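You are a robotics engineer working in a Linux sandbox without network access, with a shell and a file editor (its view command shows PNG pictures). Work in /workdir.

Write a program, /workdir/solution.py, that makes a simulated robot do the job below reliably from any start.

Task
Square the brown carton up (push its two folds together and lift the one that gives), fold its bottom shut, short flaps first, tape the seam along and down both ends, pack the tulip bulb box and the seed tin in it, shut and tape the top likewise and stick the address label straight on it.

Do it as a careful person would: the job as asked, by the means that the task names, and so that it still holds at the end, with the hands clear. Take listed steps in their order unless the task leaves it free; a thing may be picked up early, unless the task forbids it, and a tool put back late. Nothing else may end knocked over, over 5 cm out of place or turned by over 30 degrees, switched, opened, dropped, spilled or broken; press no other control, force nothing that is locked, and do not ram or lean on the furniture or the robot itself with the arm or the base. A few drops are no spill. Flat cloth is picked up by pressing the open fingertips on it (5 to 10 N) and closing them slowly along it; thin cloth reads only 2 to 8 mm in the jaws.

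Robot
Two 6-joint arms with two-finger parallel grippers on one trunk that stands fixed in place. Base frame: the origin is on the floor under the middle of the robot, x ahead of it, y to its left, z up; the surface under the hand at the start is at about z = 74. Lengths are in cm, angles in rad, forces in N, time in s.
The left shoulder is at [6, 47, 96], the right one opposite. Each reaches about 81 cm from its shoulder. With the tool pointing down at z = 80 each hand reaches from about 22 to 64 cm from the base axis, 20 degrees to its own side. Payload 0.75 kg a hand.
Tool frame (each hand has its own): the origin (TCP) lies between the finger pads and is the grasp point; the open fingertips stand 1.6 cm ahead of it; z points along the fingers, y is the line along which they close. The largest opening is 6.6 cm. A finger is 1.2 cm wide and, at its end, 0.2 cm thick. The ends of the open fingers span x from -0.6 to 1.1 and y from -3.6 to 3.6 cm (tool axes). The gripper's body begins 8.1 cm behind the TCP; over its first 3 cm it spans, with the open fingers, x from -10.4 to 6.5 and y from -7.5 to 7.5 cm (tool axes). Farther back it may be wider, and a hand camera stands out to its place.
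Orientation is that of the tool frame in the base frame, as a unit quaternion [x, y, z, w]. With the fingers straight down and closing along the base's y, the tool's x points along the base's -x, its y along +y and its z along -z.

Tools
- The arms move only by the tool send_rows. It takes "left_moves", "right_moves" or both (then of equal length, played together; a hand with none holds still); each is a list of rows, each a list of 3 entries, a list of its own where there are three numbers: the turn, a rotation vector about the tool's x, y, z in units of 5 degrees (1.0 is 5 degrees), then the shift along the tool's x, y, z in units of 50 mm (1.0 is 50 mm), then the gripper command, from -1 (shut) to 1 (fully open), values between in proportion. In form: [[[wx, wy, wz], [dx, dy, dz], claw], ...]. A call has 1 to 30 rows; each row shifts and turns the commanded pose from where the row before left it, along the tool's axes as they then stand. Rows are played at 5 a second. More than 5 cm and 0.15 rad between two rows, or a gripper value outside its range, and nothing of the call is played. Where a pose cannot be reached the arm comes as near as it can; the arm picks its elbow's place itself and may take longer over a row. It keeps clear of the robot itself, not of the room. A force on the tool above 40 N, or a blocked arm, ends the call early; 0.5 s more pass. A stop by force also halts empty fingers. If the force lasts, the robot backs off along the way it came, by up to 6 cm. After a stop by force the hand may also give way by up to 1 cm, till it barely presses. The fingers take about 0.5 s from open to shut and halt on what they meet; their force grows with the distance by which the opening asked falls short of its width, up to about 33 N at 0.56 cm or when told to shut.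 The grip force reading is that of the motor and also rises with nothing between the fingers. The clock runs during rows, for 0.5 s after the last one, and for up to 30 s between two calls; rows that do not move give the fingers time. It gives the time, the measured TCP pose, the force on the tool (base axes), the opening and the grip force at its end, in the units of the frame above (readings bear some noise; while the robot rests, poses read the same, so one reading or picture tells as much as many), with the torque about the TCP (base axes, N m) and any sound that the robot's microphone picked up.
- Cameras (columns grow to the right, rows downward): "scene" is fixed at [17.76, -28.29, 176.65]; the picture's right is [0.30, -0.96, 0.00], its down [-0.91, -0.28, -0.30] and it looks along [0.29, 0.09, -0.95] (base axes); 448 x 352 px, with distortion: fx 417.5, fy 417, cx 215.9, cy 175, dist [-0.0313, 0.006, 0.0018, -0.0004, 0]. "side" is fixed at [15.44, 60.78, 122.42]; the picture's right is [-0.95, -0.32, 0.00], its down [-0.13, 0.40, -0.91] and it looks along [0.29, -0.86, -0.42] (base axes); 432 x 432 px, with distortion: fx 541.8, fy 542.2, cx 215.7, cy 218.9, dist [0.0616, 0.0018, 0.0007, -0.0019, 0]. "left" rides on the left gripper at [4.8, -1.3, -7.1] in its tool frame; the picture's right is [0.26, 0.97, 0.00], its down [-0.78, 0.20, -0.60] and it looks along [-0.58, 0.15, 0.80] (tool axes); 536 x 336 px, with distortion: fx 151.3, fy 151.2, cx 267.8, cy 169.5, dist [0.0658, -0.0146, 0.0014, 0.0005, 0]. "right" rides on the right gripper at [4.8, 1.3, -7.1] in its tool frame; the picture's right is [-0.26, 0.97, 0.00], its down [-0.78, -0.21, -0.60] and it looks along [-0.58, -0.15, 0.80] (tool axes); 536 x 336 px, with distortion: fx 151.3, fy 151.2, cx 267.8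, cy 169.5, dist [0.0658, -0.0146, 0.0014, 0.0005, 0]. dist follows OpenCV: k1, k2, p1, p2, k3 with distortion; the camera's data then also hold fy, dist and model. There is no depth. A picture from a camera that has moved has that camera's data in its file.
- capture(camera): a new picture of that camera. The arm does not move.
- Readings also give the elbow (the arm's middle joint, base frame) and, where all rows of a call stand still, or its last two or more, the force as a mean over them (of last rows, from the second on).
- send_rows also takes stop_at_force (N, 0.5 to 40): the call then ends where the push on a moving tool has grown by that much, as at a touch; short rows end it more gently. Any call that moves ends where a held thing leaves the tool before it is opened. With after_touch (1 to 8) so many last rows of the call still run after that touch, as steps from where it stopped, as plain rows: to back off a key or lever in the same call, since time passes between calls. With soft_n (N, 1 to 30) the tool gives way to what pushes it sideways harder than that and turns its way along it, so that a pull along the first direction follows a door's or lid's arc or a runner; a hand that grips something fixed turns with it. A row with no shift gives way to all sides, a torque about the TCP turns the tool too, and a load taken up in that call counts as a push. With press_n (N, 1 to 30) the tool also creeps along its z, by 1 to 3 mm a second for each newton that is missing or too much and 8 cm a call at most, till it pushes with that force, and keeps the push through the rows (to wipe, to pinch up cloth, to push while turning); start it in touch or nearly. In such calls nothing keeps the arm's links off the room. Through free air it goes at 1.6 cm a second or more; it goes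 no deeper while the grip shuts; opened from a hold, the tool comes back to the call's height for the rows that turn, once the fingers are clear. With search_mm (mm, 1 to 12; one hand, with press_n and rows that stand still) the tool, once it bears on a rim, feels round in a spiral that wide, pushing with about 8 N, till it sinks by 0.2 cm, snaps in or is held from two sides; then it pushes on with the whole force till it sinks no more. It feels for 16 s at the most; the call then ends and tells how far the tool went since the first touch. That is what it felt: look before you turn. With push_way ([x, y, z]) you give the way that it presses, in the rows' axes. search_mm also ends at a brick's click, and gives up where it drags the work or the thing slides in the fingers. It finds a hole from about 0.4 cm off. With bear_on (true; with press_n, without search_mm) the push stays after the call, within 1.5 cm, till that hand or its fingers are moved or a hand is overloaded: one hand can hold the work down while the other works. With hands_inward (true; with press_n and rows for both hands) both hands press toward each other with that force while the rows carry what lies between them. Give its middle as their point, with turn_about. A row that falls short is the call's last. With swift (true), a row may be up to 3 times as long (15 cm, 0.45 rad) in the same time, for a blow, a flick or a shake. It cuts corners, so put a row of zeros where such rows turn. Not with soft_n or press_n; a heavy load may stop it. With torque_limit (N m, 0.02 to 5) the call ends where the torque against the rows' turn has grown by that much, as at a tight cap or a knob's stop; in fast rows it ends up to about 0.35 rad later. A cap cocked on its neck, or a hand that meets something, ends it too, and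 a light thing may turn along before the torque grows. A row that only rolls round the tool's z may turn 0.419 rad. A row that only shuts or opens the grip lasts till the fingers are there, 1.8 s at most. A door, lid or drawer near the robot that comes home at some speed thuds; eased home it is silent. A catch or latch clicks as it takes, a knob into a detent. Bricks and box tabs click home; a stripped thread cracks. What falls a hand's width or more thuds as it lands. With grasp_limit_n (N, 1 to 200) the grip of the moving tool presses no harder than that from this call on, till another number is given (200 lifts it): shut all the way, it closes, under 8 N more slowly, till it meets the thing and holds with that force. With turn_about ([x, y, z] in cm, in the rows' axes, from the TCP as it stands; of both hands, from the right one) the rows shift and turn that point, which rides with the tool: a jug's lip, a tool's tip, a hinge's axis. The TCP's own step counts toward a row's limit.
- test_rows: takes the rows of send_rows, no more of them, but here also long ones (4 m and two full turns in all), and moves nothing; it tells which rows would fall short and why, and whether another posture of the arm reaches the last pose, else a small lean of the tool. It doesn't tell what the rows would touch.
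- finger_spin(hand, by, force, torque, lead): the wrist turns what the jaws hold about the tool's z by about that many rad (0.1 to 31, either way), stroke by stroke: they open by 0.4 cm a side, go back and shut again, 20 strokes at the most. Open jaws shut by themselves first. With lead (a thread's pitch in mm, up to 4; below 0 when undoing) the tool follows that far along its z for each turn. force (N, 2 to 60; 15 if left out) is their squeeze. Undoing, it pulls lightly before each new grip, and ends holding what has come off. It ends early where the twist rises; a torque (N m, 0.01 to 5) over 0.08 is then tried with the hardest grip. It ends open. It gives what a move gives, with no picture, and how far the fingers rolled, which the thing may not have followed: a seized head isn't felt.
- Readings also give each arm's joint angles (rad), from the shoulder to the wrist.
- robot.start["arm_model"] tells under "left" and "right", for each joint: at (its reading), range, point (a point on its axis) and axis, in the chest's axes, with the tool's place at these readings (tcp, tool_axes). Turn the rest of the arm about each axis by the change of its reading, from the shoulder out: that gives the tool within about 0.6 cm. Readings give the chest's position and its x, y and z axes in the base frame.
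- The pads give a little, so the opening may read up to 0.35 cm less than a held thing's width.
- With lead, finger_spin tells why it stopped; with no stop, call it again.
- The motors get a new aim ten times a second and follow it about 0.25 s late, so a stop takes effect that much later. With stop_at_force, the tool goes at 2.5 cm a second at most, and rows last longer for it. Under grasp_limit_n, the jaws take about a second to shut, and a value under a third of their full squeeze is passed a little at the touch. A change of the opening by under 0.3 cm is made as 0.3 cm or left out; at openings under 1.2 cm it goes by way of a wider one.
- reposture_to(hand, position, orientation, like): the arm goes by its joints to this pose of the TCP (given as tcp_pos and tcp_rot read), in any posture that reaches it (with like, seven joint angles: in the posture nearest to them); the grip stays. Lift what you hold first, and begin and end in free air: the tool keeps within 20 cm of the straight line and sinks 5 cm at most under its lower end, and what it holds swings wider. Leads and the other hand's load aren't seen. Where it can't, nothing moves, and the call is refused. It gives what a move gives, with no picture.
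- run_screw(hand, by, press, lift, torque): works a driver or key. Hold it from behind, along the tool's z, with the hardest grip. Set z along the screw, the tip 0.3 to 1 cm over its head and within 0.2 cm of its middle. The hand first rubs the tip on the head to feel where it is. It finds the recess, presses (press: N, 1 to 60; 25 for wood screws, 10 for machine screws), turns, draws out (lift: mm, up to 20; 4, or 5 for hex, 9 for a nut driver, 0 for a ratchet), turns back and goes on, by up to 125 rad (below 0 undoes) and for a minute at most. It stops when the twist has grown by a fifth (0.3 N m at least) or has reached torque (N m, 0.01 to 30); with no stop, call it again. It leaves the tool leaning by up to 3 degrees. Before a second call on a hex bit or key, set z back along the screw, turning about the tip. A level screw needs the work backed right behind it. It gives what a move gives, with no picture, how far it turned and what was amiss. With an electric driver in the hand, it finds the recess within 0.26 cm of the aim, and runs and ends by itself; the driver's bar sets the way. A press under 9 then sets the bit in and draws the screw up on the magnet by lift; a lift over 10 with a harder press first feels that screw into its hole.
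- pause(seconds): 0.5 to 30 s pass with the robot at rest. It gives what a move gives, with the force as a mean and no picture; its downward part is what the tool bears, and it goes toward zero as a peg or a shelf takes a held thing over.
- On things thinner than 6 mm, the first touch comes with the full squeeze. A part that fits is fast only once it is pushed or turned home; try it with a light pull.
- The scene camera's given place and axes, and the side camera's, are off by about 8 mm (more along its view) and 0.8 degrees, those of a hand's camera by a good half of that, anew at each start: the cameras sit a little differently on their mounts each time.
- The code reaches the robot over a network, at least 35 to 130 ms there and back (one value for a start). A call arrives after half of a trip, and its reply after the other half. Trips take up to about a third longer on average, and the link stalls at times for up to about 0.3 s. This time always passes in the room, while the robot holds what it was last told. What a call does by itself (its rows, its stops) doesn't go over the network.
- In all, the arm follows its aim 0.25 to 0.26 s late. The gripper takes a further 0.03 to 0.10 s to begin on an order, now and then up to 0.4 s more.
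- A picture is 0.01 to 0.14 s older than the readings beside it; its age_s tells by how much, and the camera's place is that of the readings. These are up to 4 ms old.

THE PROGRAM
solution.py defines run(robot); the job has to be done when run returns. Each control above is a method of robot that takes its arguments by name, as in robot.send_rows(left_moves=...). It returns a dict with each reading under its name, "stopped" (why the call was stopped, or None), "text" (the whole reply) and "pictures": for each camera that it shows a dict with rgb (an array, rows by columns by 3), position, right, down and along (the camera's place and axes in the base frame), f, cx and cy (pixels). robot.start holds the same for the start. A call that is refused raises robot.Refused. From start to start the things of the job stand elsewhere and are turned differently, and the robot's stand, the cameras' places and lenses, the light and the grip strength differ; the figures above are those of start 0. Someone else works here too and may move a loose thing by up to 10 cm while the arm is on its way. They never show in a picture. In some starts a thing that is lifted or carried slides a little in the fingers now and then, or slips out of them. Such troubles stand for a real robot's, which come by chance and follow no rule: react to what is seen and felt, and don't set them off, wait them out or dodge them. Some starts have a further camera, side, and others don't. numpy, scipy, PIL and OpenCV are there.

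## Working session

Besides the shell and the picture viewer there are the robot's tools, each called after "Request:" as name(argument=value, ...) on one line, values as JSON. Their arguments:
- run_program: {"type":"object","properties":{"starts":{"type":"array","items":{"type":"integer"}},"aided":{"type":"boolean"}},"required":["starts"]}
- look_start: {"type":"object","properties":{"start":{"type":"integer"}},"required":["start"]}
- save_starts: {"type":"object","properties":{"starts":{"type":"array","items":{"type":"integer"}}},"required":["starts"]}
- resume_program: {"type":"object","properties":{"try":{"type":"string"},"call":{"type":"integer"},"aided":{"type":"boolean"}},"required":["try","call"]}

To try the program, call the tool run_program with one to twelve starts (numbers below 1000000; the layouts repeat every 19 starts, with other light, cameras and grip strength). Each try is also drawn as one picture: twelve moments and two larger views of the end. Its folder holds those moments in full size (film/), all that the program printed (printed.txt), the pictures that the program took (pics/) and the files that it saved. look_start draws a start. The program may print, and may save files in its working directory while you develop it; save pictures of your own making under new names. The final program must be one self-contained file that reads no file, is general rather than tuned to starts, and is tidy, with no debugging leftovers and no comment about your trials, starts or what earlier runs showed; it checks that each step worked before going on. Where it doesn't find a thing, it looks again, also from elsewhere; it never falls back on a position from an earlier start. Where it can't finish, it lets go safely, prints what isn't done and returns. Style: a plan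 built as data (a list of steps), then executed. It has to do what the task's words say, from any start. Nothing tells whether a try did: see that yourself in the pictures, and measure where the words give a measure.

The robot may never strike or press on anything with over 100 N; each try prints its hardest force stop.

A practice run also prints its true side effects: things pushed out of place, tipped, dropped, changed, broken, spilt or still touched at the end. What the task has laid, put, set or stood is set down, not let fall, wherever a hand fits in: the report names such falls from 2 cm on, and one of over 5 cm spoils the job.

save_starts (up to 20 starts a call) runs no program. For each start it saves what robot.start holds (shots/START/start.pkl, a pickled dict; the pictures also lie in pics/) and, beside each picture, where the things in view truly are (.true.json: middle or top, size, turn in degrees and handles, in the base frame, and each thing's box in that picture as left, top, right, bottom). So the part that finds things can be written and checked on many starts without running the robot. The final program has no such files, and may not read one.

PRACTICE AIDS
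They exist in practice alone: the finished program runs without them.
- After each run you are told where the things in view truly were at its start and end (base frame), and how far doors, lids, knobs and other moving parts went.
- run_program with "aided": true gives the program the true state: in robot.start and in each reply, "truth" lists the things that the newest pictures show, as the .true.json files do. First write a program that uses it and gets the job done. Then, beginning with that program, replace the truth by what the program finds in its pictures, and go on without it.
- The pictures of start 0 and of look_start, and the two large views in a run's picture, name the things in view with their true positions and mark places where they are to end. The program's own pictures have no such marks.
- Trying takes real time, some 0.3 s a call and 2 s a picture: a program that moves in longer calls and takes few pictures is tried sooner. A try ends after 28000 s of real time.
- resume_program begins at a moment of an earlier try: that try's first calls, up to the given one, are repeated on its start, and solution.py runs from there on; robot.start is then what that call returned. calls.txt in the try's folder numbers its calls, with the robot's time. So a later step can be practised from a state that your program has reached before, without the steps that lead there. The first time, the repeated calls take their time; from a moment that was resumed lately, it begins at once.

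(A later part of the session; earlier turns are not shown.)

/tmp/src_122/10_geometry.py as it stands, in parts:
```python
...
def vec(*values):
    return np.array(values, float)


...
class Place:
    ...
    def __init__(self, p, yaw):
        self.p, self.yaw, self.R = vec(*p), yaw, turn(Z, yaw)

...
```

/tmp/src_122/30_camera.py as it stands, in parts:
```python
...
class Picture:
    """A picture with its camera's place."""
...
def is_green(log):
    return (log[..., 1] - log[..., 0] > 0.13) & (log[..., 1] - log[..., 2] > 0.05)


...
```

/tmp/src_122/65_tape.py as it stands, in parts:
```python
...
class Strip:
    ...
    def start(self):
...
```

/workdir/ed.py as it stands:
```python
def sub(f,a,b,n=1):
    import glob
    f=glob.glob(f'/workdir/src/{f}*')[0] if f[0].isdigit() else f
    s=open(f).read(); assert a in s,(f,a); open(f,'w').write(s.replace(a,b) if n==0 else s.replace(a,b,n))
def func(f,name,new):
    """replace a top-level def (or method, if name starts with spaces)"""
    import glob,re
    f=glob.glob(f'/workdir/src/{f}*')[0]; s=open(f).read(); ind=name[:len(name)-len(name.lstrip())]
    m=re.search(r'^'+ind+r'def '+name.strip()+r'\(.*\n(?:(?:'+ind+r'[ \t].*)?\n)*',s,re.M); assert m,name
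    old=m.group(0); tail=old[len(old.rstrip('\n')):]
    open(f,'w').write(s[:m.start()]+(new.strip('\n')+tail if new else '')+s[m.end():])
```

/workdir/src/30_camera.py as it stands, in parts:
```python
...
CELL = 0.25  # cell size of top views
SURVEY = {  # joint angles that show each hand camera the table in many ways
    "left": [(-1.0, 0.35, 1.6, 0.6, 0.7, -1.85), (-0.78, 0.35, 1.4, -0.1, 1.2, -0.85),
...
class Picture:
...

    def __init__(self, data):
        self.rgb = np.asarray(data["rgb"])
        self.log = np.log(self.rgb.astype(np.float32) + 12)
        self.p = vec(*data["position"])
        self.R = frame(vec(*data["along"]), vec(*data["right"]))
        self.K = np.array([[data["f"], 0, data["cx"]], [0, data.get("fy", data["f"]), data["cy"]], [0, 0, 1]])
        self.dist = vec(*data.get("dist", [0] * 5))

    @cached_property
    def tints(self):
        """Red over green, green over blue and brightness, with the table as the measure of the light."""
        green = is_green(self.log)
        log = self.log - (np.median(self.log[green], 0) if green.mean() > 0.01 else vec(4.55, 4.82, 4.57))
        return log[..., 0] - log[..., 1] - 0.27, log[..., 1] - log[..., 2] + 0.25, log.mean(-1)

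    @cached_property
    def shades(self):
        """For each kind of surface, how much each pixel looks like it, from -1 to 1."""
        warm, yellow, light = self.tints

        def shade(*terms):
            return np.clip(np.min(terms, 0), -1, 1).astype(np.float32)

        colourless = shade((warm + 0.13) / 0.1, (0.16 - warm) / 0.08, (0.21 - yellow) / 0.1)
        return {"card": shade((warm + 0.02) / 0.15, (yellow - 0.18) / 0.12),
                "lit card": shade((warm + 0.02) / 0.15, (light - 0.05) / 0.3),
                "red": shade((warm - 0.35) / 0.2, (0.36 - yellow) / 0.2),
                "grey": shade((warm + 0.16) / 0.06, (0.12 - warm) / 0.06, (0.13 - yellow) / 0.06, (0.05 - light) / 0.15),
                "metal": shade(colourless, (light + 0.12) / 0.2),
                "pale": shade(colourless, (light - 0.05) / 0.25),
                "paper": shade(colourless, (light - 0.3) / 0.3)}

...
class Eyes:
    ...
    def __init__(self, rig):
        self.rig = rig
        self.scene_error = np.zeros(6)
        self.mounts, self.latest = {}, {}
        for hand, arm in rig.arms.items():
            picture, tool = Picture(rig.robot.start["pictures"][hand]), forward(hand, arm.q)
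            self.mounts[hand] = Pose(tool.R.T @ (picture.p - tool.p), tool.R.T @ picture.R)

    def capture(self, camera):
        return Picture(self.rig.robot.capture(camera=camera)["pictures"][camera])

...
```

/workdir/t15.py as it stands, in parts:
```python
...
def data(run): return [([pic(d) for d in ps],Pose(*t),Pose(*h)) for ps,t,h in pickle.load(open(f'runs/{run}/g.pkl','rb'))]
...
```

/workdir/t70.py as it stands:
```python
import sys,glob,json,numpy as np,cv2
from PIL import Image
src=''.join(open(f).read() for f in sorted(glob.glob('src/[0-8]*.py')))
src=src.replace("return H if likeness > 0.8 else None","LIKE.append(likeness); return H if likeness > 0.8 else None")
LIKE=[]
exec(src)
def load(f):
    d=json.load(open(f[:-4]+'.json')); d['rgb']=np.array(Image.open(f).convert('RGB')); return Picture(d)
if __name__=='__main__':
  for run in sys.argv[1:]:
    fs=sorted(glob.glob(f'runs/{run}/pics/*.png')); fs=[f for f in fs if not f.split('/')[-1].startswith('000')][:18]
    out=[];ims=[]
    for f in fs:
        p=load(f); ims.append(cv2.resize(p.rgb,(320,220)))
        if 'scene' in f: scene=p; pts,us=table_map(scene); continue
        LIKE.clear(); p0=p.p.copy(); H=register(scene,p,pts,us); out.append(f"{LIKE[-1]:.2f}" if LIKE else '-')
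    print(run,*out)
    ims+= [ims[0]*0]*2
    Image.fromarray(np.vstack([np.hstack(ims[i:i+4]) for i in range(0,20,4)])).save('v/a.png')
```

```bash
cd /workdir && grep -n "\.rgb\|\.tints\|\.log\b\|Picture(" src/*.py | cut -c1-170; cat > /tmp/p1.py <<'EOF'
from ed import *
sub('30','''    def __init__(self, data):
        self.rgb = np.asarray(data["rgb"])
        self.log = np.log(self.rgb.astype(np.float32) + 12)
''','''    def __init__(self, data, cast=0):
        log = np.log(np.asarray(data["rgb"], np.float32) + 12)
        table = (log @ (-1, 2, -1) > 0.3) & (log[..., 1] - log[..., 0] > 0.04)
        self.cast = np.median(log[table], 0) - TABLE_COLOUR if table.mean() > 0.01 else cast
        self.log = (log - self.cast).astype(np.float32)  # with the table as the measure of the light
''')
sub('30','''    @cached_property
    def tints(self):
        """Red over green, green over blue and brightness, with the table as the measure of the light."""
        green = is_green(self.log)
        log = self.log - (np.median(self.log[green], 0) if green.mean() > 0.01 else vec(4.55, 4.82, 4.57))
        return log[..., 0] - log[..., 1] - 0.27, log[..., 1] - log[..., 2] + 0.25, log.mean(-1)

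''','')
sub('30','''        warm, yellow, light = self.tints
''','''        red, green, blue = np.moveaxis(self.log, -1, 0)
        warm, yellow, light = red - green, green - blue, (self.log - TABLE_COLOUR).mean(-1)
''')
sub('30','''SURVEY = {''','''TABLE_COLOUR = vec(4.55, 4.82, 4.57)  # logarithms of its red, green and blue
SURVEY = {''')
sub('30','''        self.mounts, self.latest = {}, {}
''','''        self.mounts, self.latest = {}, {}
        self.casts = {camera: Picture(data).cast for camera, data in rig.robot.start["pictures"].items()}
''')
sub('30','''["pictures"][camera])''','''["pictures"][camera], self.casts[camera])''')
EOF
PYTHONPATH=. python3 /tmp/p1.py; sed -i "s/d\['rgb'\]=np.array(Image.open(f).convert('RGB')); return Picture(d)/d['rgb']=np.array(Image.open(f).convert('RGB')); p=Picture(d); p.rgb=d['rgb']; return p/" t70.py; grep -n "def load" -A4 t*.py | grep -v t70 | head; python3 t70.py 126_start127 126_start135 126_start99
```

```text
src/30_camera.py:23:        self.rgb = np.asarray(data["rgb"])
src/30_camera.py:24:        self.log = np.log(self.rgb.astype(np.float32) + 12)
src/30_camera.py:33:        green = is_green(self.log)
src/30_camera.py:34:        log = self.log - (np.median(self.log[green], 0) if green.mean() > 0.01 else vec(4.55, 4.82, 4.57))
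src/30_camera.py:40:        warm, yellow, light = self.tints
src/30_camera.py:114:    log = scene.sample(scene.log, points)
src/30_camera.py:146:        log = small(source.sample(source.log, points) * seen[..., None])
src/30_camera.py:165:    soft = blur(picture.log, 0.7)
src/30_camera.py:187:            picture, tool = Picture(rig.robot.start["pictures"][hand]), forward(hand, arm.q)
src/30_camera.py:191:        return Picture(self.rig.robot.capture(camera=camera)["pictures"][camera])
src/45_job.py:68:        wood = morph(morph(is_green(picture.sample(picture.log, grid)), cv2.MORPH_CLOSE, 3), cv2.MORPH_OPEN, 7)
t5.py:4:def load(f):
t5.py-5-    d=json.load(open(f+'.json')); d=d.get('camera',d); d['rgb']=np.array(Image.open(f+'.png').convert('RGB')); return Picture(d)
t5.py-6-if __name__=='__main__':
t5.py-7-    print(open('runs/079_start4/pics/591_scene.json').read()[:600])
t5.py-8-    P=load('runs/079_start4/pics/591_scene'); box=Place((35,-6.6,84.5),-61)
--
126_start127 0.79 0.93 0.94 1.00 0.95 0.92 0.90 0.91 0.97 0.99 0.99 0.91 0.99 0.97 0.98 0.96
126_start135 0.95 0.97 0.96 0.96 0.97 0.92 0.86 0.93 0.99 0.99 0.99 0.95 1.00 0.99 0.97 0.97
126_start99 0.99 0.89 0.95 0.87 0.96 0.91 0.86 0.92 0.94 0.99 0.99 0.95 0.99 0.99 0.97 0.99
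```

```bash
cd /workdir && cat src/55_square.py; W=170 ./lg.sh 126_start135 5 7
```

```text
# ---------------------------------------------------------------- squaring the carton and standing it up
# The lying carton's frame has its origin on the table at the left fold, and s toward the right fold.

def on_flat(flat, z):
    return flat.tool(FLAT / 2, 0, z, 180, 90, 90)


def at_left_fold(flat, s, z, pitch=55):
    return flat.tool(s, 0, z, 0, pitch, -90)


def at_right_fold(flat, s, z):
    return flat.tool(FLAT + s + 0.1, 0, z, 180, 74, 90)


def behind_left_fold(flat, s, z=0, angle=0):
    """The open left hand as a stop: on the table while the wall is a wedge, flatter once the wall is steep."""
    steep = np.interp(angle, (55, 85), (0, 1))
    return flat.tool(s, 0, z + 0.6 + 1.1 * steep, 0, 38 - 7 * steep)


def span_at(angle):
    """The right jaws open along with the fold, or it wedges between the fingertips."""
    return np.interp(angle, (55, 100, 125), (4.9, 6.2, 6.6))


def astride_fold(flat, angle, sink=0.6):
    """The open right hand, with one finger on the top wall and the other outside the raised right fold."""
    depth = np.interp(angle, (40, 65), (2.2, 1.5))
    pitch = deg(np.arccos(depth / span_at(angle)))
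    back = span_at(angle) / 2 * sin(pitch) + depth / np.tan(rad(max(angle, pitch)))
    s, z = 2 * (LONG + WIDE * cos(angle)) + 0.15, CARD + 2 * WIDE * sin(angle)
    return flat.tool(s - back, 0, z - sink - depth / 2, 180, pitch, 90)


def slide_carton(job, goal):
    """Press on the flat carton and take it along, circling a little where it has to turn much."""
    rig, start = job.rig, job.flat
    ends = [place.moved(FLAT / 2) for place in (start, goal)]
    laps = int(max(0, abs(wrap(goal.yaw - start.yaw)) / 2 - norm(ends[1].p - ends[0].p)) / 7 + 0.8)
    path = []
    for share in np.linspace(0, 1, 8 * laps + 2):
        middle, round_about = ends[0].toward(ends[1], share), 1.2 * (heading(360 * laps * share) - X)
        twist = 0.6 * wrap(middle.yaw - start.yaw)  # the fingertips slip round by some of their turn
        path.append(on_flat(Place(middle.p + round_about, middle.yaw + twist).moved(-FLAT / 2), 0.7))
    rig.right.grip = 1
    rig.fly(right=[on_flat(start, 12), *path])
    rig.move(right=on_flat(start, 2.5))
    rig.settle("right")
    rig.move(right=path[0], step=0.6)
    rig.press(right=np.clip(rig.right.force[2] - 26, -9, 0) * Z)
    rig.move(right=path, step=0.7, swing=0.04, hold=2)
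    for _ in range(2):
        lag = (path[-1].p - rig.right.pose.p) * (1, 1, 0)
        rig.move(right=shifted(rig.right.target, lag), step=0.7, hold=1)
    rig.move(right=path[-1])
    rig.press(right=0 * Z)
    rig.move(right=shifted(path[-1], 11 * Z))
    rig.park()
    job.flat = goal


def crack_carton(job, force, height):
    """Push the two folds together, the right fingertip at the height of its crease, and lift that fold as it gives."""
    rig, flat = job.rig, job.flat

    def rising(angle, off=0):
        return flat.tool(2 * (LONG + WIDE * cos(angle)) + 0.2 + off, 0, 2 * WIDE * sin(angle) - 0.6,
                         180, np.interp(angle, (15, 50), (74, 87)), 90)

    def squeeze(push):
        push = norm(rig.right.capped(flat.way(-push)))
        return {"left": rig.left.capped(flat.way(0.8 * push, 0, -5 - 0.22 * push)), "right": flat.way(-push)}

    def span():
        return norm(tip_of(rig.right.pose) - tip_of(rig.left.pose))

    def rise(angles, push):
        rig.move(left=[at_left_fold(flat, -0.3, left_z, np.interp(a, (15, 35), (55, 58))) for a in angles],
                 right=[rising(a) for a in angles], step=1, push=squeeze(push))
        job.trace("hands")

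    job.angle = 22
    rig.left.grip = rig.right.grip = -1
    rig.fly(left=[at_left_fold(flat, *stage) for stage in ((-2, 10, 60), (-1, 0), (-1, 0, 58))],
            right=[at_right_fold(flat, 1, 12), at_right_fold(flat, 1, 0), rising(70)])
    rig.move(left=at_left_fold(flat, -1, 3), right=at_right_fold(flat, 1, 3))
    rig.settle(*HANDS)
    rig.move(left=at_left_fold(flat, -1, 1.2), right=at_right_fold(flat, 1, 1.2), step=0.4)
    rig.touch("left", at_left_fold(flat, -1, -1.5), 7)
    rig.press(left=-11 * Z)
    rig.touch("right", at_right_fold(flat, 1, -1.5), 7)
    (s, _, left_z), (_, _, right_z) = flat.local(tip_of(rig.left.target)), flat.local(tip_of(rig.right.pose))
    flat = flat.moved(s + 0.3)
    rig.move(right=at_right_fold(flat, -0.3, right_z + height), step=0.3)
    rig.press(rows=4, **squeeze(16))
    job.trace("hands")
    opened = span() - 0.9
    rig.move(right=at_right_fold(flat, -0.6, 2.1), step=0.4)
    back = [at_right_fold(flat, -0.6, 3), at_right_fold(flat, 2, 3)]
    if span() > opened:  # else a fingertip has slid off its fold
        rig.press(rows=4, **squeeze(force))
        rig.stay("right", rows=2)
        rise(range(15, 36, 5), 12)
        back = [rising(20), rising(8), rising(8, 3)]
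        if span() < opened:
            rise(range(40, 71, 5), 6)
            back = [rising(55), rising(40), rising(35, 3)]
    rig.move(right=[*back, shifted(back[-1], 8 * Z)], step=1.5, push={"right": 0 * Z})
    rig.press(left=0 * Z)
    rig.move(left=[at_left_fold(flat, -1.8, 1, 58), at_left_fold(flat, -2.5, 10, 60)], step=1.5)
    rig.park()


def overbend_carton(job, shift):
    """Raise the walls, take the carton right by shift, and lean it well past square, so that it springs back to square."""
    rig, flat, first = job.rig, job.flat, min(job.angle, 95)
    along, moved = flat.way(1), flat.moved(shift)
    near = shifted(astride_fold(flat, first, 0), 2.2 * along)
    outward = azimuth(flat.p - SHOULDER["left"])
    facing = outward + np.copysign(max(abs(flat.yaw - outward), 8), flat.yaw - outward)  # keeps the left wrist bent

    def stop(*stage, by=0):
        return behind_left_fold(Place(flat.at(by), facing), *stage)

    rig.left.grip, rig.right.grip = 1, grip_for(span_at(first))
    rig.fly(left=[stop(-3, 7, 90), stop(-2, 0, first), stop(0, 0, 100, by=shift)],
            right=[shifted(near, 8 * Z), near, astride_fold(flat, 100), astride_fold(moved, 135)])
    rig.move(left=stop(-1.8, 1.5, first), right=shifted(near, 1.5 * Z))
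    rig.move(left=stop(-0.9, 1, first), right=near, step=0.5)
    rig.settle(*HANDS, within=0.2)
    if first < 55:
        rig.touch("left", stop(-0.9, -0.8, first), 7)
    low = np.clip(rig.left.target.p[2] - stop(0, 0, first).p[2], -0.4, 0.5)
    rig.move(left=stop(-0.6, low, first), right=astride_fold(flat, first + 1, 0), step=0.5,
             push={"left": -6 * (first < 55) * Z})
    job.trace("tube")
    for last, push, down in ((55, 4, 6), (100, 3, 0)):
        angles = np.arange(last, first, -5)[::-1]
        if len(angles):
            rig.move(left=[stop(-0.4 - 0.005 * a, low * (a < 85), a) for a in angles],
                     right=[astride_fold(flat, a) for a in angles], step=1, grip={"right": grip_for(span_at(last))},
                     push={"left": 0.6 * push * along - down * Z, "right": -push * along})
            first = last
            job.trace("tube")
    if shift:
        rig.move(left=stop(-0.9, 0.3, 100, by=shift), right=astride_fold(moved, 100), step=1, push={"left": 2.5 * along})
    rig.move(right=astride_fold(moved, 100, 1), hold=1, push={"right": -4 * along - 7 * Z})
    rig.move(left=[stop(s, z, 100, by=shift) for s, z in ((-5, 2.5), (-8, 10), (-12, 19))], step=2, push={"left": 0 * Z})
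    rig.move(right=[astride_fold(moved, a, 0.7) for a in (105, 110, 115, 120, 125)], step=1, grip={"right": 1})
    rig.touch("right", astride_fold(moved, 136), 9)
    rig.stay("right", rows=12)
    job.trace("tube")
    rig.move(right=[astride_fold(moved, a, 0.5) for a in range(125, 99, -5)], step=1, push={"right": 0 * Z})
    rig.move(right=shifted(rig.right.target, -8 * rig.right.target.R[:, 2]))
    rig.park()
    job.flat, job.angle = moved, 85


def pinch_offset(swivel):
    """How far from the crease the fingertips stay, so that the swivelled hand's body keeps off the flap's edge."""
    return np.interp(abs(swivel), (12, 30), (1.3, 3.7))


def to_near_flap(top, pitch, swivel):
    """The way of the right hand onto the near flap of the lying carton's top wall."""
    def hand(depth, extra):
        R = aim(top.yaw + 90, pitch + extra, -90) @ turn(Y, swivel)
        return tip(top.at(0, -HIGH - pinch_offset(swivel)) - depth * R[:, 2], R)

    clear = 10 - 1.15 * pinch_offset(swivel)
    return [shifted(hand(clear + 0.5, 10), 7 * Z), shifted(hand(clear, 5), -0.15 * clear * Z),
            shifted(hand(clear / 2, 2), -0.06 * clear * Z), hand(0, 0)]


def top_wall(flat, angle):
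    return flat.moved(LONG + 2 * WIDE * cos(angle), 0, CARD / 2 + 2 * WIDE * sin(angle))


def standing_up(top, goal, pitch, swivel):
    """The way of the pinched flap from the lying carton to the one that stands on its top flaps."""
    def hand(place, z, pitch):
        return tip(place.at(z=z), aim(place.yaw + 90, pitch, -90) @ turn(Y, swivel))

    start, end = top.moved(t=-HIGH - pinch_offset(swivel)), goal.moved(t=WIDE, z=pinch_offset(swivel))
    return [hand(start, 11, pitch), hand(start.toward(end, 0.4), 15, 42), hand(end.moved(t=-4), 12, 72),
            hand(end.moved(t=-2), 8, 84), hand(end, 3.5, 87), hand(end, -0.3, 87), hand(end, 8, 80)]


def stand_carton(job, goal, pitch, swivel):
    """Pinch a bottom flap, let the carton hang from it, and set it down on its top flaps."""
    rig, top = job.rig, top_wall(job.flat, job.angle)
    approach, way = to_near_flap(top, pitch, swivel), standing_up(top, goal, pitch, swivel)
    rig.right.grip = 1
    rig.fly(right=approach + way)
    rig.move(right=approach[1])
    rig.settle("right")
    rig.move(right=approach[2:], step=1.5)
    for limit in (15, 200):
        if rig.right.width > 0.8:
            rig.jaws(rows=6, limit=limit, right=-1)
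    job.trace("hands")
    rig.move(right=way[:-2], push={"right": 0.9 * Z})
    rig.settle("right")
    rig.move(right=way[-2], step=0.7, hold=1, push={"right": 0 * Z})
    job.trace("hands")
    rig.jaws(right=0)
    rig.move(right=way[-1])
    rig.park()
    job.box = goal
## 5 push the folds together and lift one
 see lying carton (35.1,-5.9,-96) [2.5] m=0.98 #111 | c=[ 33. -24.1 74.9] yaw=-95 ez=0.00 a=[ 1. -0.09 0. ]
 [ 120 ["stopped in row 8 (left hand): the force on the tool changed by as much as was asked
 [ 123 ["stopped in row 8 (right hand): the force on the tool changed by as much as was asked
 l tip [35.5 -5.1 73.9] err [-0.56 -0.35 -0.01] [ 0. -0.2 -0.7] F [ 2. 10. 0.] w 0.0
 r tip [ 31.5 -41.8 74.3] err [0.73 0.2 0.47] [-0. -1.5 -0.2] F [ -0. -10. -0.] w 0.0
 l tip [35.2 -5.1 73.9] err [-0.42 -0.45 0.35] [-0.3 -0.3 -0.6] F [-4. 10. 0.] w 0.0
 r tip [ 31.8 -39.4 82.2] err [0.42 0.63 0.71] [ 0.8 -1.5 0.1] F [-1. -5. -2.] w 0.0
 l tip [35.2 -5.1 73.9] err [-0.47 -0.53 0.33] [-0.1 -0.4 -0.9] F [-4. 7. -0.] w 0.0
 r tip [ 32.5 -32.1 87.8] err [0.13 0.44 0.73] [ 0.8 -1.3 0.1] F [-3. -4. 0.] w 0.0
 see lying carton (35.0,-5.5,-96) [23.3] m=0.81 #146 | c=[ 32.8 -23.2 77.2] yaw=-95 ez=0.00 a=[ 1. -0.09 0. ] front err [0.4 0.2] -0.7
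== 6 call 146 t 249
## 6 square the carton up
 see lying carton (35.0,-5.5,-96) [22.4] m=0.80 #153 | c=[ 32.8 -23.2 77.2] yaw=-95 ez=0.00 a=[ 1. -0.09 0. ] front err [0.4 0.2] -0.6
 [ 159 ['stopped in row 3 (left hand): the force on the tool passed its limit at 42 N (the readings are from after the stop)
Trouble with 'square the carton up': stopped in row 3 (left hand): the force on the tool passed its limit at 42 N (the readings are from after the stop)
## 6 square the carton up
 see lying carton (35.0,-5.5,-96) [23.1] m=0.79 #175 | c=[ 32.8 -23.2 77.2] yaw=-95 ez=0.00 a=[ 1. -0.09 0. ] front err [0.4 0.2] -0.6
 [ 181 ['stopped in row 3 (left hand): the force on the tool passed its limit at 42 N (the readings are from after the stop)
Trouble with 'square the carton up': stopped in row 3 (left hand): the force on the tool passed its limit at 42 N (the readings are from after the stop)
## 6 square the carton up
 see lying carton (35.0,-5.5,-96) [22.9] m=0.81 #197 | c=[ 32.8 -23.2 77.2] yaw=-95 ez=0.00 a=[ 1. -0.09 0. ] front err [0.4 0.2] -0.7
 [ 203 ['stopped in row 3 (left hand): the force on the tool passed its limit at 49 N (the readings are from after the stop)
Trouble with 'square the carton up': stopped in row 3 (left hand): the force on the tool passed its limit at 49 N (the readings are from after the stop)
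GAVE UP at 6
```

```bash
cd /workdir && sed -i "s/return Picture(d)/P=Picture(d); P.rgb=d['rgb']; return P/" t5.py; sed -n '152,162p' runs/126_start135/calls.txt | cut -c1-160; cat t59.py; python3 t59.py 126_start135 6 left "35,-5.5,74,-96" 0:8; cat src/20_rig.py
```

```text
152 258.3 s send_rows
153 258.4 s capture
154 260.2 s send_rows
155 263.5 s reposture_to
156 265.5 s send_rows
157 267.4 s send_rows
158 268.6 s send_rows
159 269.7 s send_rows
160 270.9 s send_rows
161 272.5 s send_rows
162 274.0 s send_rows
# t59.py RUN step hands "x,y,z,yaw" [slice]: like t25 with a given frame
import numpy as np,glob,cv2,sys,re
exec(open('src/10_geometry.py').read())
np.set_printoptions(suppress=True,precision=1,linewidth=200,formatter={'float':lambda x:f"{x:.1f}"})
d=glob.glob(f'runs/{sys.argv[1]}*')[0]; D=np.load(d+'/data.npy'); x=eval(sys.argv[4]); B=Place(x[:3],x[3])
D=D[(D[:,0]==int(sys.argv[2]))&np.isin(D[:,2],['lr'.index(c) for c in sys.argv[3]])]
if len(sys.argv)>5: D=eval('D['+sys.argv[5]+']')
for r in D:
    h=HANDS[int(r[2])]; P,Q=forward(h,r[3:9]),forward(h,r[15:21])
    print(int(r[1]),h[0],B.local(tip_of(Q)),'e',(tip_of(P)-tip_of(Q))@B.R,'F',(-r[21:24]@B.R).round().astype(int))


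# ---------------------------------------------------------------- moving the arms

PARK = {"left": vec(-0.35, -0.85, 2.25, 0, 1.55, -0.35), "right": vec(-0.8, -0.75, 2.15, 0, 1.55, -0.8)}


def grip_for(width):
    return width / 3.3 - 1


class Arm:
    """One arm: what calibration found out about it, and what it was last told."""

    def __init__(self, hand, reading):
        self.hand = hand
        self.offset = np.zeros(6)  # true joint angles less their readings
        self.base = np.zeros(3)  # shift of the whole arm
        self.mount = np.zeros(6)  # shift and turn of its camera, in the camera's axes
        self.grip = 1.0
        self.push = np.zeros(3)  # force that the tool is to exert
        self.adrift = True  # in a posture that straight moves may not get out of
        self.bear()
        self.restart(reading)

    def bear(self, weight=0, centre=0 * Z, lever=0 * Z):
        """Note what the hand holds: its weight, and where that and the push act in the tool's frame."""
        self.weight, self.centre, self.lever = weight, centre, lever

    def restart(self, reading):
        """Take up from where the arm has come to rest."""
        self.read(reading)
        self.goal, self.sent = self.q.copy(), forward(self.hand, self.q)
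        self.drag, self.trim = np.zeros(6), np.zeros(6)
        self.unsure = True  # of the pose that the robot counts its rows from

    def read(self, reading):
        self.q = np.delete(reading[self.hand + "_joint angles"], 2) * JOINT_SIGN[self.hand]
        self.force, self.moment = vec(*reading[self.hand + "_ft_force"]), 100 * vec(*reading[self.hand + "_moment"])
        self.width, self.squeeze = reading[self.hand + "_gripper_width"], reading[self.hand + "_finger_force"]

    def true(self, q):
        return shifted(forward(self.hand, q + self.offset), self.base)

    @property
    def pose(self):
        return self.true(self.q)

    @property
    def target(self):
        return self.true(self.goal)

    @property
    def parked(self):
        return np.abs(self.goal - PARK[self.hand]).max() < 0.05

    def solve(self, pose, near):
        q = inverse(self.hand, shifted(pose, -self.base), near + self.offset)
        return None if q is None else q - self.offset

    def leeway(self, q, path):
        """The least room to the joint limits along a path begun in posture q."""
        least = room(q)
        for a, b in zip(path, path[1:]):
            count = int(max(vec(*gap(a, b)) / (3, 0.1))) + 1
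            for i in range(1, count + 1):
                before, q = q, self.solve(between(a, b, i / count), q)
                if q is None:
                    return -9.0
                least = min(least, room(q), 0.6 - np.abs(q - before).max())
        return least

    def posture(self, path):
        """The leeway and joint angles of the best posture to begin a path in."""
        options = [q - self.offset for q in postures(self.hand, shifted(path[0], -self.base))]
        rated = [(self.leeway(q, path), q) for q in options]
        return max(rated, key=lambda r: min(r[0], 0.15) - 0.01 * np.abs(r[1] - self.goal).sum(), default=(-9.0, None))

    def capped(self, push):
        """As much of a push as the soft arm can exert without counting as blocked."""
        lever, lag = jacobian(self.hand, self.goal)[:3], (self.target.p - self.pose.p) @ unit(push)
        return push * np.clip((4.6 - lag) / norm(lever @ (lever.T @ push / 100 / STIFFNESS)), 0, 1)

    def order(self, goal):
        """The pose to command so that the joints get to goal, given friction and the push."""
        self.drag = np.clip(self.drag + (goal - self.goal) / FRICTION.clip(rad(0.2)), -1, 1)
        self.goal = goal
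        p, R = forward(self.hand, goal)
        wrench = sum(np.r_[force, skew(R @ at) @ force] for force, at in ((self.push, self.lever), (self.weight * Z, self.centre)))
        levers = jacobian(self.hand, goal)
        q = goal - SAG + FRICTION * self.drag + self.trim + levers.T @ wrench / 100 / STIFFNESS
        if q[1] > JOINT_HIGH[1]:  # the elbow lowers the hand where the shoulder cannot
            q[2] += (q[1] - JOINT_HIGH[1]) * levers[2, 1] / levers[2, 2]
        return forward(self.hand, np.clip(q, JOINT_LOW + 0.005, JOINT_HIGH - 0.005))

    def row(self, pose, grip):
        before = self.sent
        self.sent = pose = between(before, pose, 1 / max(1, *vec(*gap(before, pose)) / (4.95, 0.149)))
        spin, shift = rotvec(before.R.T @ pose.R), before.R.T @ (pose.p - before.p)
        return [(spin / rad(5)).tolist(), (shift / 5).tolist(), float(np.clip(grip, -1, 1))]


class Rig:
    """Moves both arms through true poses."""

    def __init__(self, robot):
        self.robot = robot
        self.arms = {hand: Arm(hand, robot.start) for hand in HANDS}
        self.left, self.right = self.arms.values()
        self.heard, self.moves = "", 0

    def note(self, reading, hands):
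        """Take in a reply. A stop makes the measured pose the commanded one, also for a resting hand."""
        self.moves += 1
        self.heard += " ".join(re.findall(r"heard: (.*)", reading["text"])) + " "
        resting = {hand: forward(hand, arm.q) for hand, arm in self.arms.items() if hand not in hands}
        for arm in self.arms.values():
            arm.read(reading)
        if reading["stopped"]:
            for hand in hands:
                self.arms[hand].restart(reading)
            for hand, pose in resting.items():
                self.arms[hand].sent, self.arms[hand].unsure = pose, True
                self.stay(hand)
            raise Stopped(reading["stopped"])

    def send(self, orders, **options):
        """Command equally long lists of (pose, grip); take up again after a row that fell a little short."""
        done, count, misses = 0, min(map(len, orders.values())), 0
        while done < count:
            batch = {hand: orders[hand][done:done + 30] for hand in orders}
            moves = {hand + "_moves": [self.arms[hand].row(*order) for order in batch[hand]] for hand in batch}
            reading = self.robot.send_rows(**moves, **options)
            self.note(reading, batch)
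            short = re.findall(r"(left|right) hand out of reach.*?row (\d+)", reading["text"])
            played = min([int(row) for _, row in short] + [30, count - done])
            for hand in batch if short else ():
                self.arms[hand].sent = batch[hand][played - 1][0]
            for hand, _ in short:
                self.arms[hand].sent, self.arms[hand].adrift = forward(hand, self.arms[hand].q), True
            done, misses = done + played, misses + bool(short)
            if misses > 4 or any(gap(self.arms[hand].sent, batch[hand][played - 1][0])[0] > 4 for hand, _ in short):
                for arm in map(self.arms.get, batch):
                    arm.goal = arm.q.copy()
                raise Stopped(f"the {short[0][0]} hand fell short")

    def play(self, tracks, hold=0, push=None, grip=None, **options):
        """Play equally long lists of joint angles, changing over to the given pushes and grips on the way."""
        arms = [self.arms[hand] for hand in tracks]
        orders, count = {arm.hand: [(arm.sent, arm.grip)] for arm in arms}, len(tracks[arms[0].hand])
        for i in range(count):
            for arm in arms:
                arm.push = arm.push + ((push or {}).get(arm.hand, arm.push) - arm.push) / (count - i)
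                arm.grip = arm.grip + ((grip or {}).get(arm.hand, arm.grip) - arm.grip) / (count - i)
            stride = max(np.abs(tracks[arm.hand][i] - arm.goal).max() for arm in arms)
            legs = [(orders[arm.hand][-1][0], arm.order(tracks[arm.hand][i])) for arm in arms]
            parts = int(max(stride / 0.25, *[max(vec(*gap(*leg)) / (4.9, 0.147)) for leg in legs])) + 1
            for arm, leg in zip(arms, legs):
                orders[arm.hand] += [(between(*leg, (k + 1) / parts), arm.grip) for k in range(parts)]
        self.send({hand: rows[1:] + rows[-1:] * hold for hand, rows in orders.items()}, **options)

    def move(self, step=3.0, swing=0.11, left=None, right=None, **options):
        """Go straight through a pose or list of poses, by step cm and swing rad a row at most."""
        paths = {hand: [self.arms[hand].target] + ([path] if isinstance(path, Pose) else list(path))
                 for hand, path in zip(HANDS, (left, right)) if path is not None}
        tracks = {hand: [self.arms[hand].goal] for hand in paths}
        for i in range(min(map(len, paths.values())) - 1):
            count = int(max(max(vec(*gap(*path[i:i + 2])) / (step, swing)) for path in paths.values()) + 0.999)
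            for hand, path in paths.items():
                for k in range(max(count, 1)):
                    q = self.arms[hand].solve(between(*path[i:i + 2], (k + 1) / max(count, 1)), tracks[hand][-1])
                    if room(q) < -0.16:
                        raise Trouble(f"the {hand} hand cannot reach {path[i + 1].p.round()}")
                    tracks[hand].append(q)
        self.play({hand: track[1:] for hand, track in tracks.items()}, **options)

    def swing(self, **goals):
        """Go by the joints to these angles."""
        tracks = {}
        for hand, q in goals.items():
            arm = self.arms[hand]
            arm.trim = np.zeros(6)
            if arm.adrift or q[4] * arm.goal[4] < 0:
                self.reposture(arm, q)
            else:
                tracks[hand] = (arm.goal, q)
        if tracks:
            count = 1
            for hand, (a, b) in tracks.items():
                way = [forward(hand, q) for q in np.linspace(a, b, 9)]
                need = [8 * max(vec(*gap(*leg)) / (4.4, 0.135)) for leg in zip(way, way[1:])]
                count = max(count, int(max(*need, np.abs(b - a).max() / 0.2)) + 1)
            self.play({hand: np.linspace(a, b, count + 1)[1:] for hand, (a, b) in tracks.items()})

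    def reposture(self, arm, q):
        """Have the robot find a way to these joint angles; where it finds none, go halfway with the wrist as it is."""
        for _ in range(4):
            goal, pose = arm.goal, arm.order(q)
            try:
                reading = self.robot.reposture_to(
                    hand=arm.hand, position=pose.p.tolist(), orientation=Rotation.from_matrix(pose.R).as_quat().tolist(),
                    like=np.insert(q * JOINT_SIGN[arm.hand], 2, 0).tolist())
            except self.robot.Refused:
                arm.goal = goal
                self.play({arm.hand: np.linspace(goal, raised(arm.hand, np.r_[(goal + q)[:3] / 2, goal[3:]], 110), 6)[1:]})
            else:
                arm.sent, arm.adrift, arm.unsure = pose, False, False
                return self.note(reading, [arm.hand])
        raise Trouble(f"the {arm.hand} arm cannot change its posture")

    def fly(self, **paths):
        """Go by the joints to the first pose of each path, in a posture that can follow the rest."""
        goals = {}
        for hand, path in paths.items():
            path = [path] if isinstance(path, Pose) else list(path)
            leeway, goals[hand] = self.arms[hand].posture(path)
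            if leeway < -0.16:
                raise Trouble(f"the {hand} hand cannot work at {path[0].p.round()}")
        self.vault(**goals)

    def vault(self, **goals):
        """Go to these joint angles by way of a safe height."""
        for stage in ({hand: raised(hand, self.arms[hand].goal) for hand in goals},
                      {hand: raised(hand, q) for hand, q in goals.items()}, goals):
            self.swing(**{hand: q for hand, q in stage.items() if np.abs(q - self.arms[hand].goal).max() > 0.03})

    def park(self, *hands):
        self.vault(**{hand: PARK[hand] for hand in hands or HANDS})
        for hand in hands or HANDS:
            if self.arms[hand].unsure:
                self.reposture(self.arms[hand], PARK[hand])

    def touch(self, hand, goal, force=5):
        """Feel the way toward goal; tell whether the tool met something."""
        try:
            self.move(step=0.25, stop_at_force=force, **{hand: goal})
        except Stopped:
            return True
        return False

    def stay(self, *hands, rows=1, **options):
        self.play({hand: [self.arms[hand].goal] * rows for hand in hands}, **options)

    def press(self, rows=2, **pushes):
        self.stay(*pushes, rows=rows, push=pushes)

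    def jaws(self, rows=3, limit=None, **grips):
        for hand, grip in grips.items():
            self.arms[hand].grip = grip
        self.stay(*grips, rows=rows, **({} if limit is None else {"grasp_limit_n": limit}))

    def settle(self, *hands, within=0.15, tries=3):
        """In free air, take out what friction has left of the last move."""
        for _ in range(tries):
            off = [hand for hand in hands if gap(self.arms[hand].pose, self.arms[hand].target)[0] > within]
            if not off:
                return
            for arm in map(self.arms.get, off):
                error = arm.goal - arm.q
                way = np.where(np.abs(error) > rad(0.08), np.sign(error), 0)
                arm.drag = np.where(way != 0, way, arm.drag)
                arm.trim = np.clip(arm.trim + 0.8 * error * np.abs(way), -rad(1.5), rad(1.5))
            self.stay(*off, rows=2)Traceback (most recent call last):
  File "/workdir/t59.py", line 6, in <module>
    D=D[(D[:,0]==int(sys.argv[2]))&np.isin(D[:,2],['lr'.index(c) for c in sys.argv[3]])]
                                                   ~~~~~~~~~~^^^
ValueError: substring not found
```

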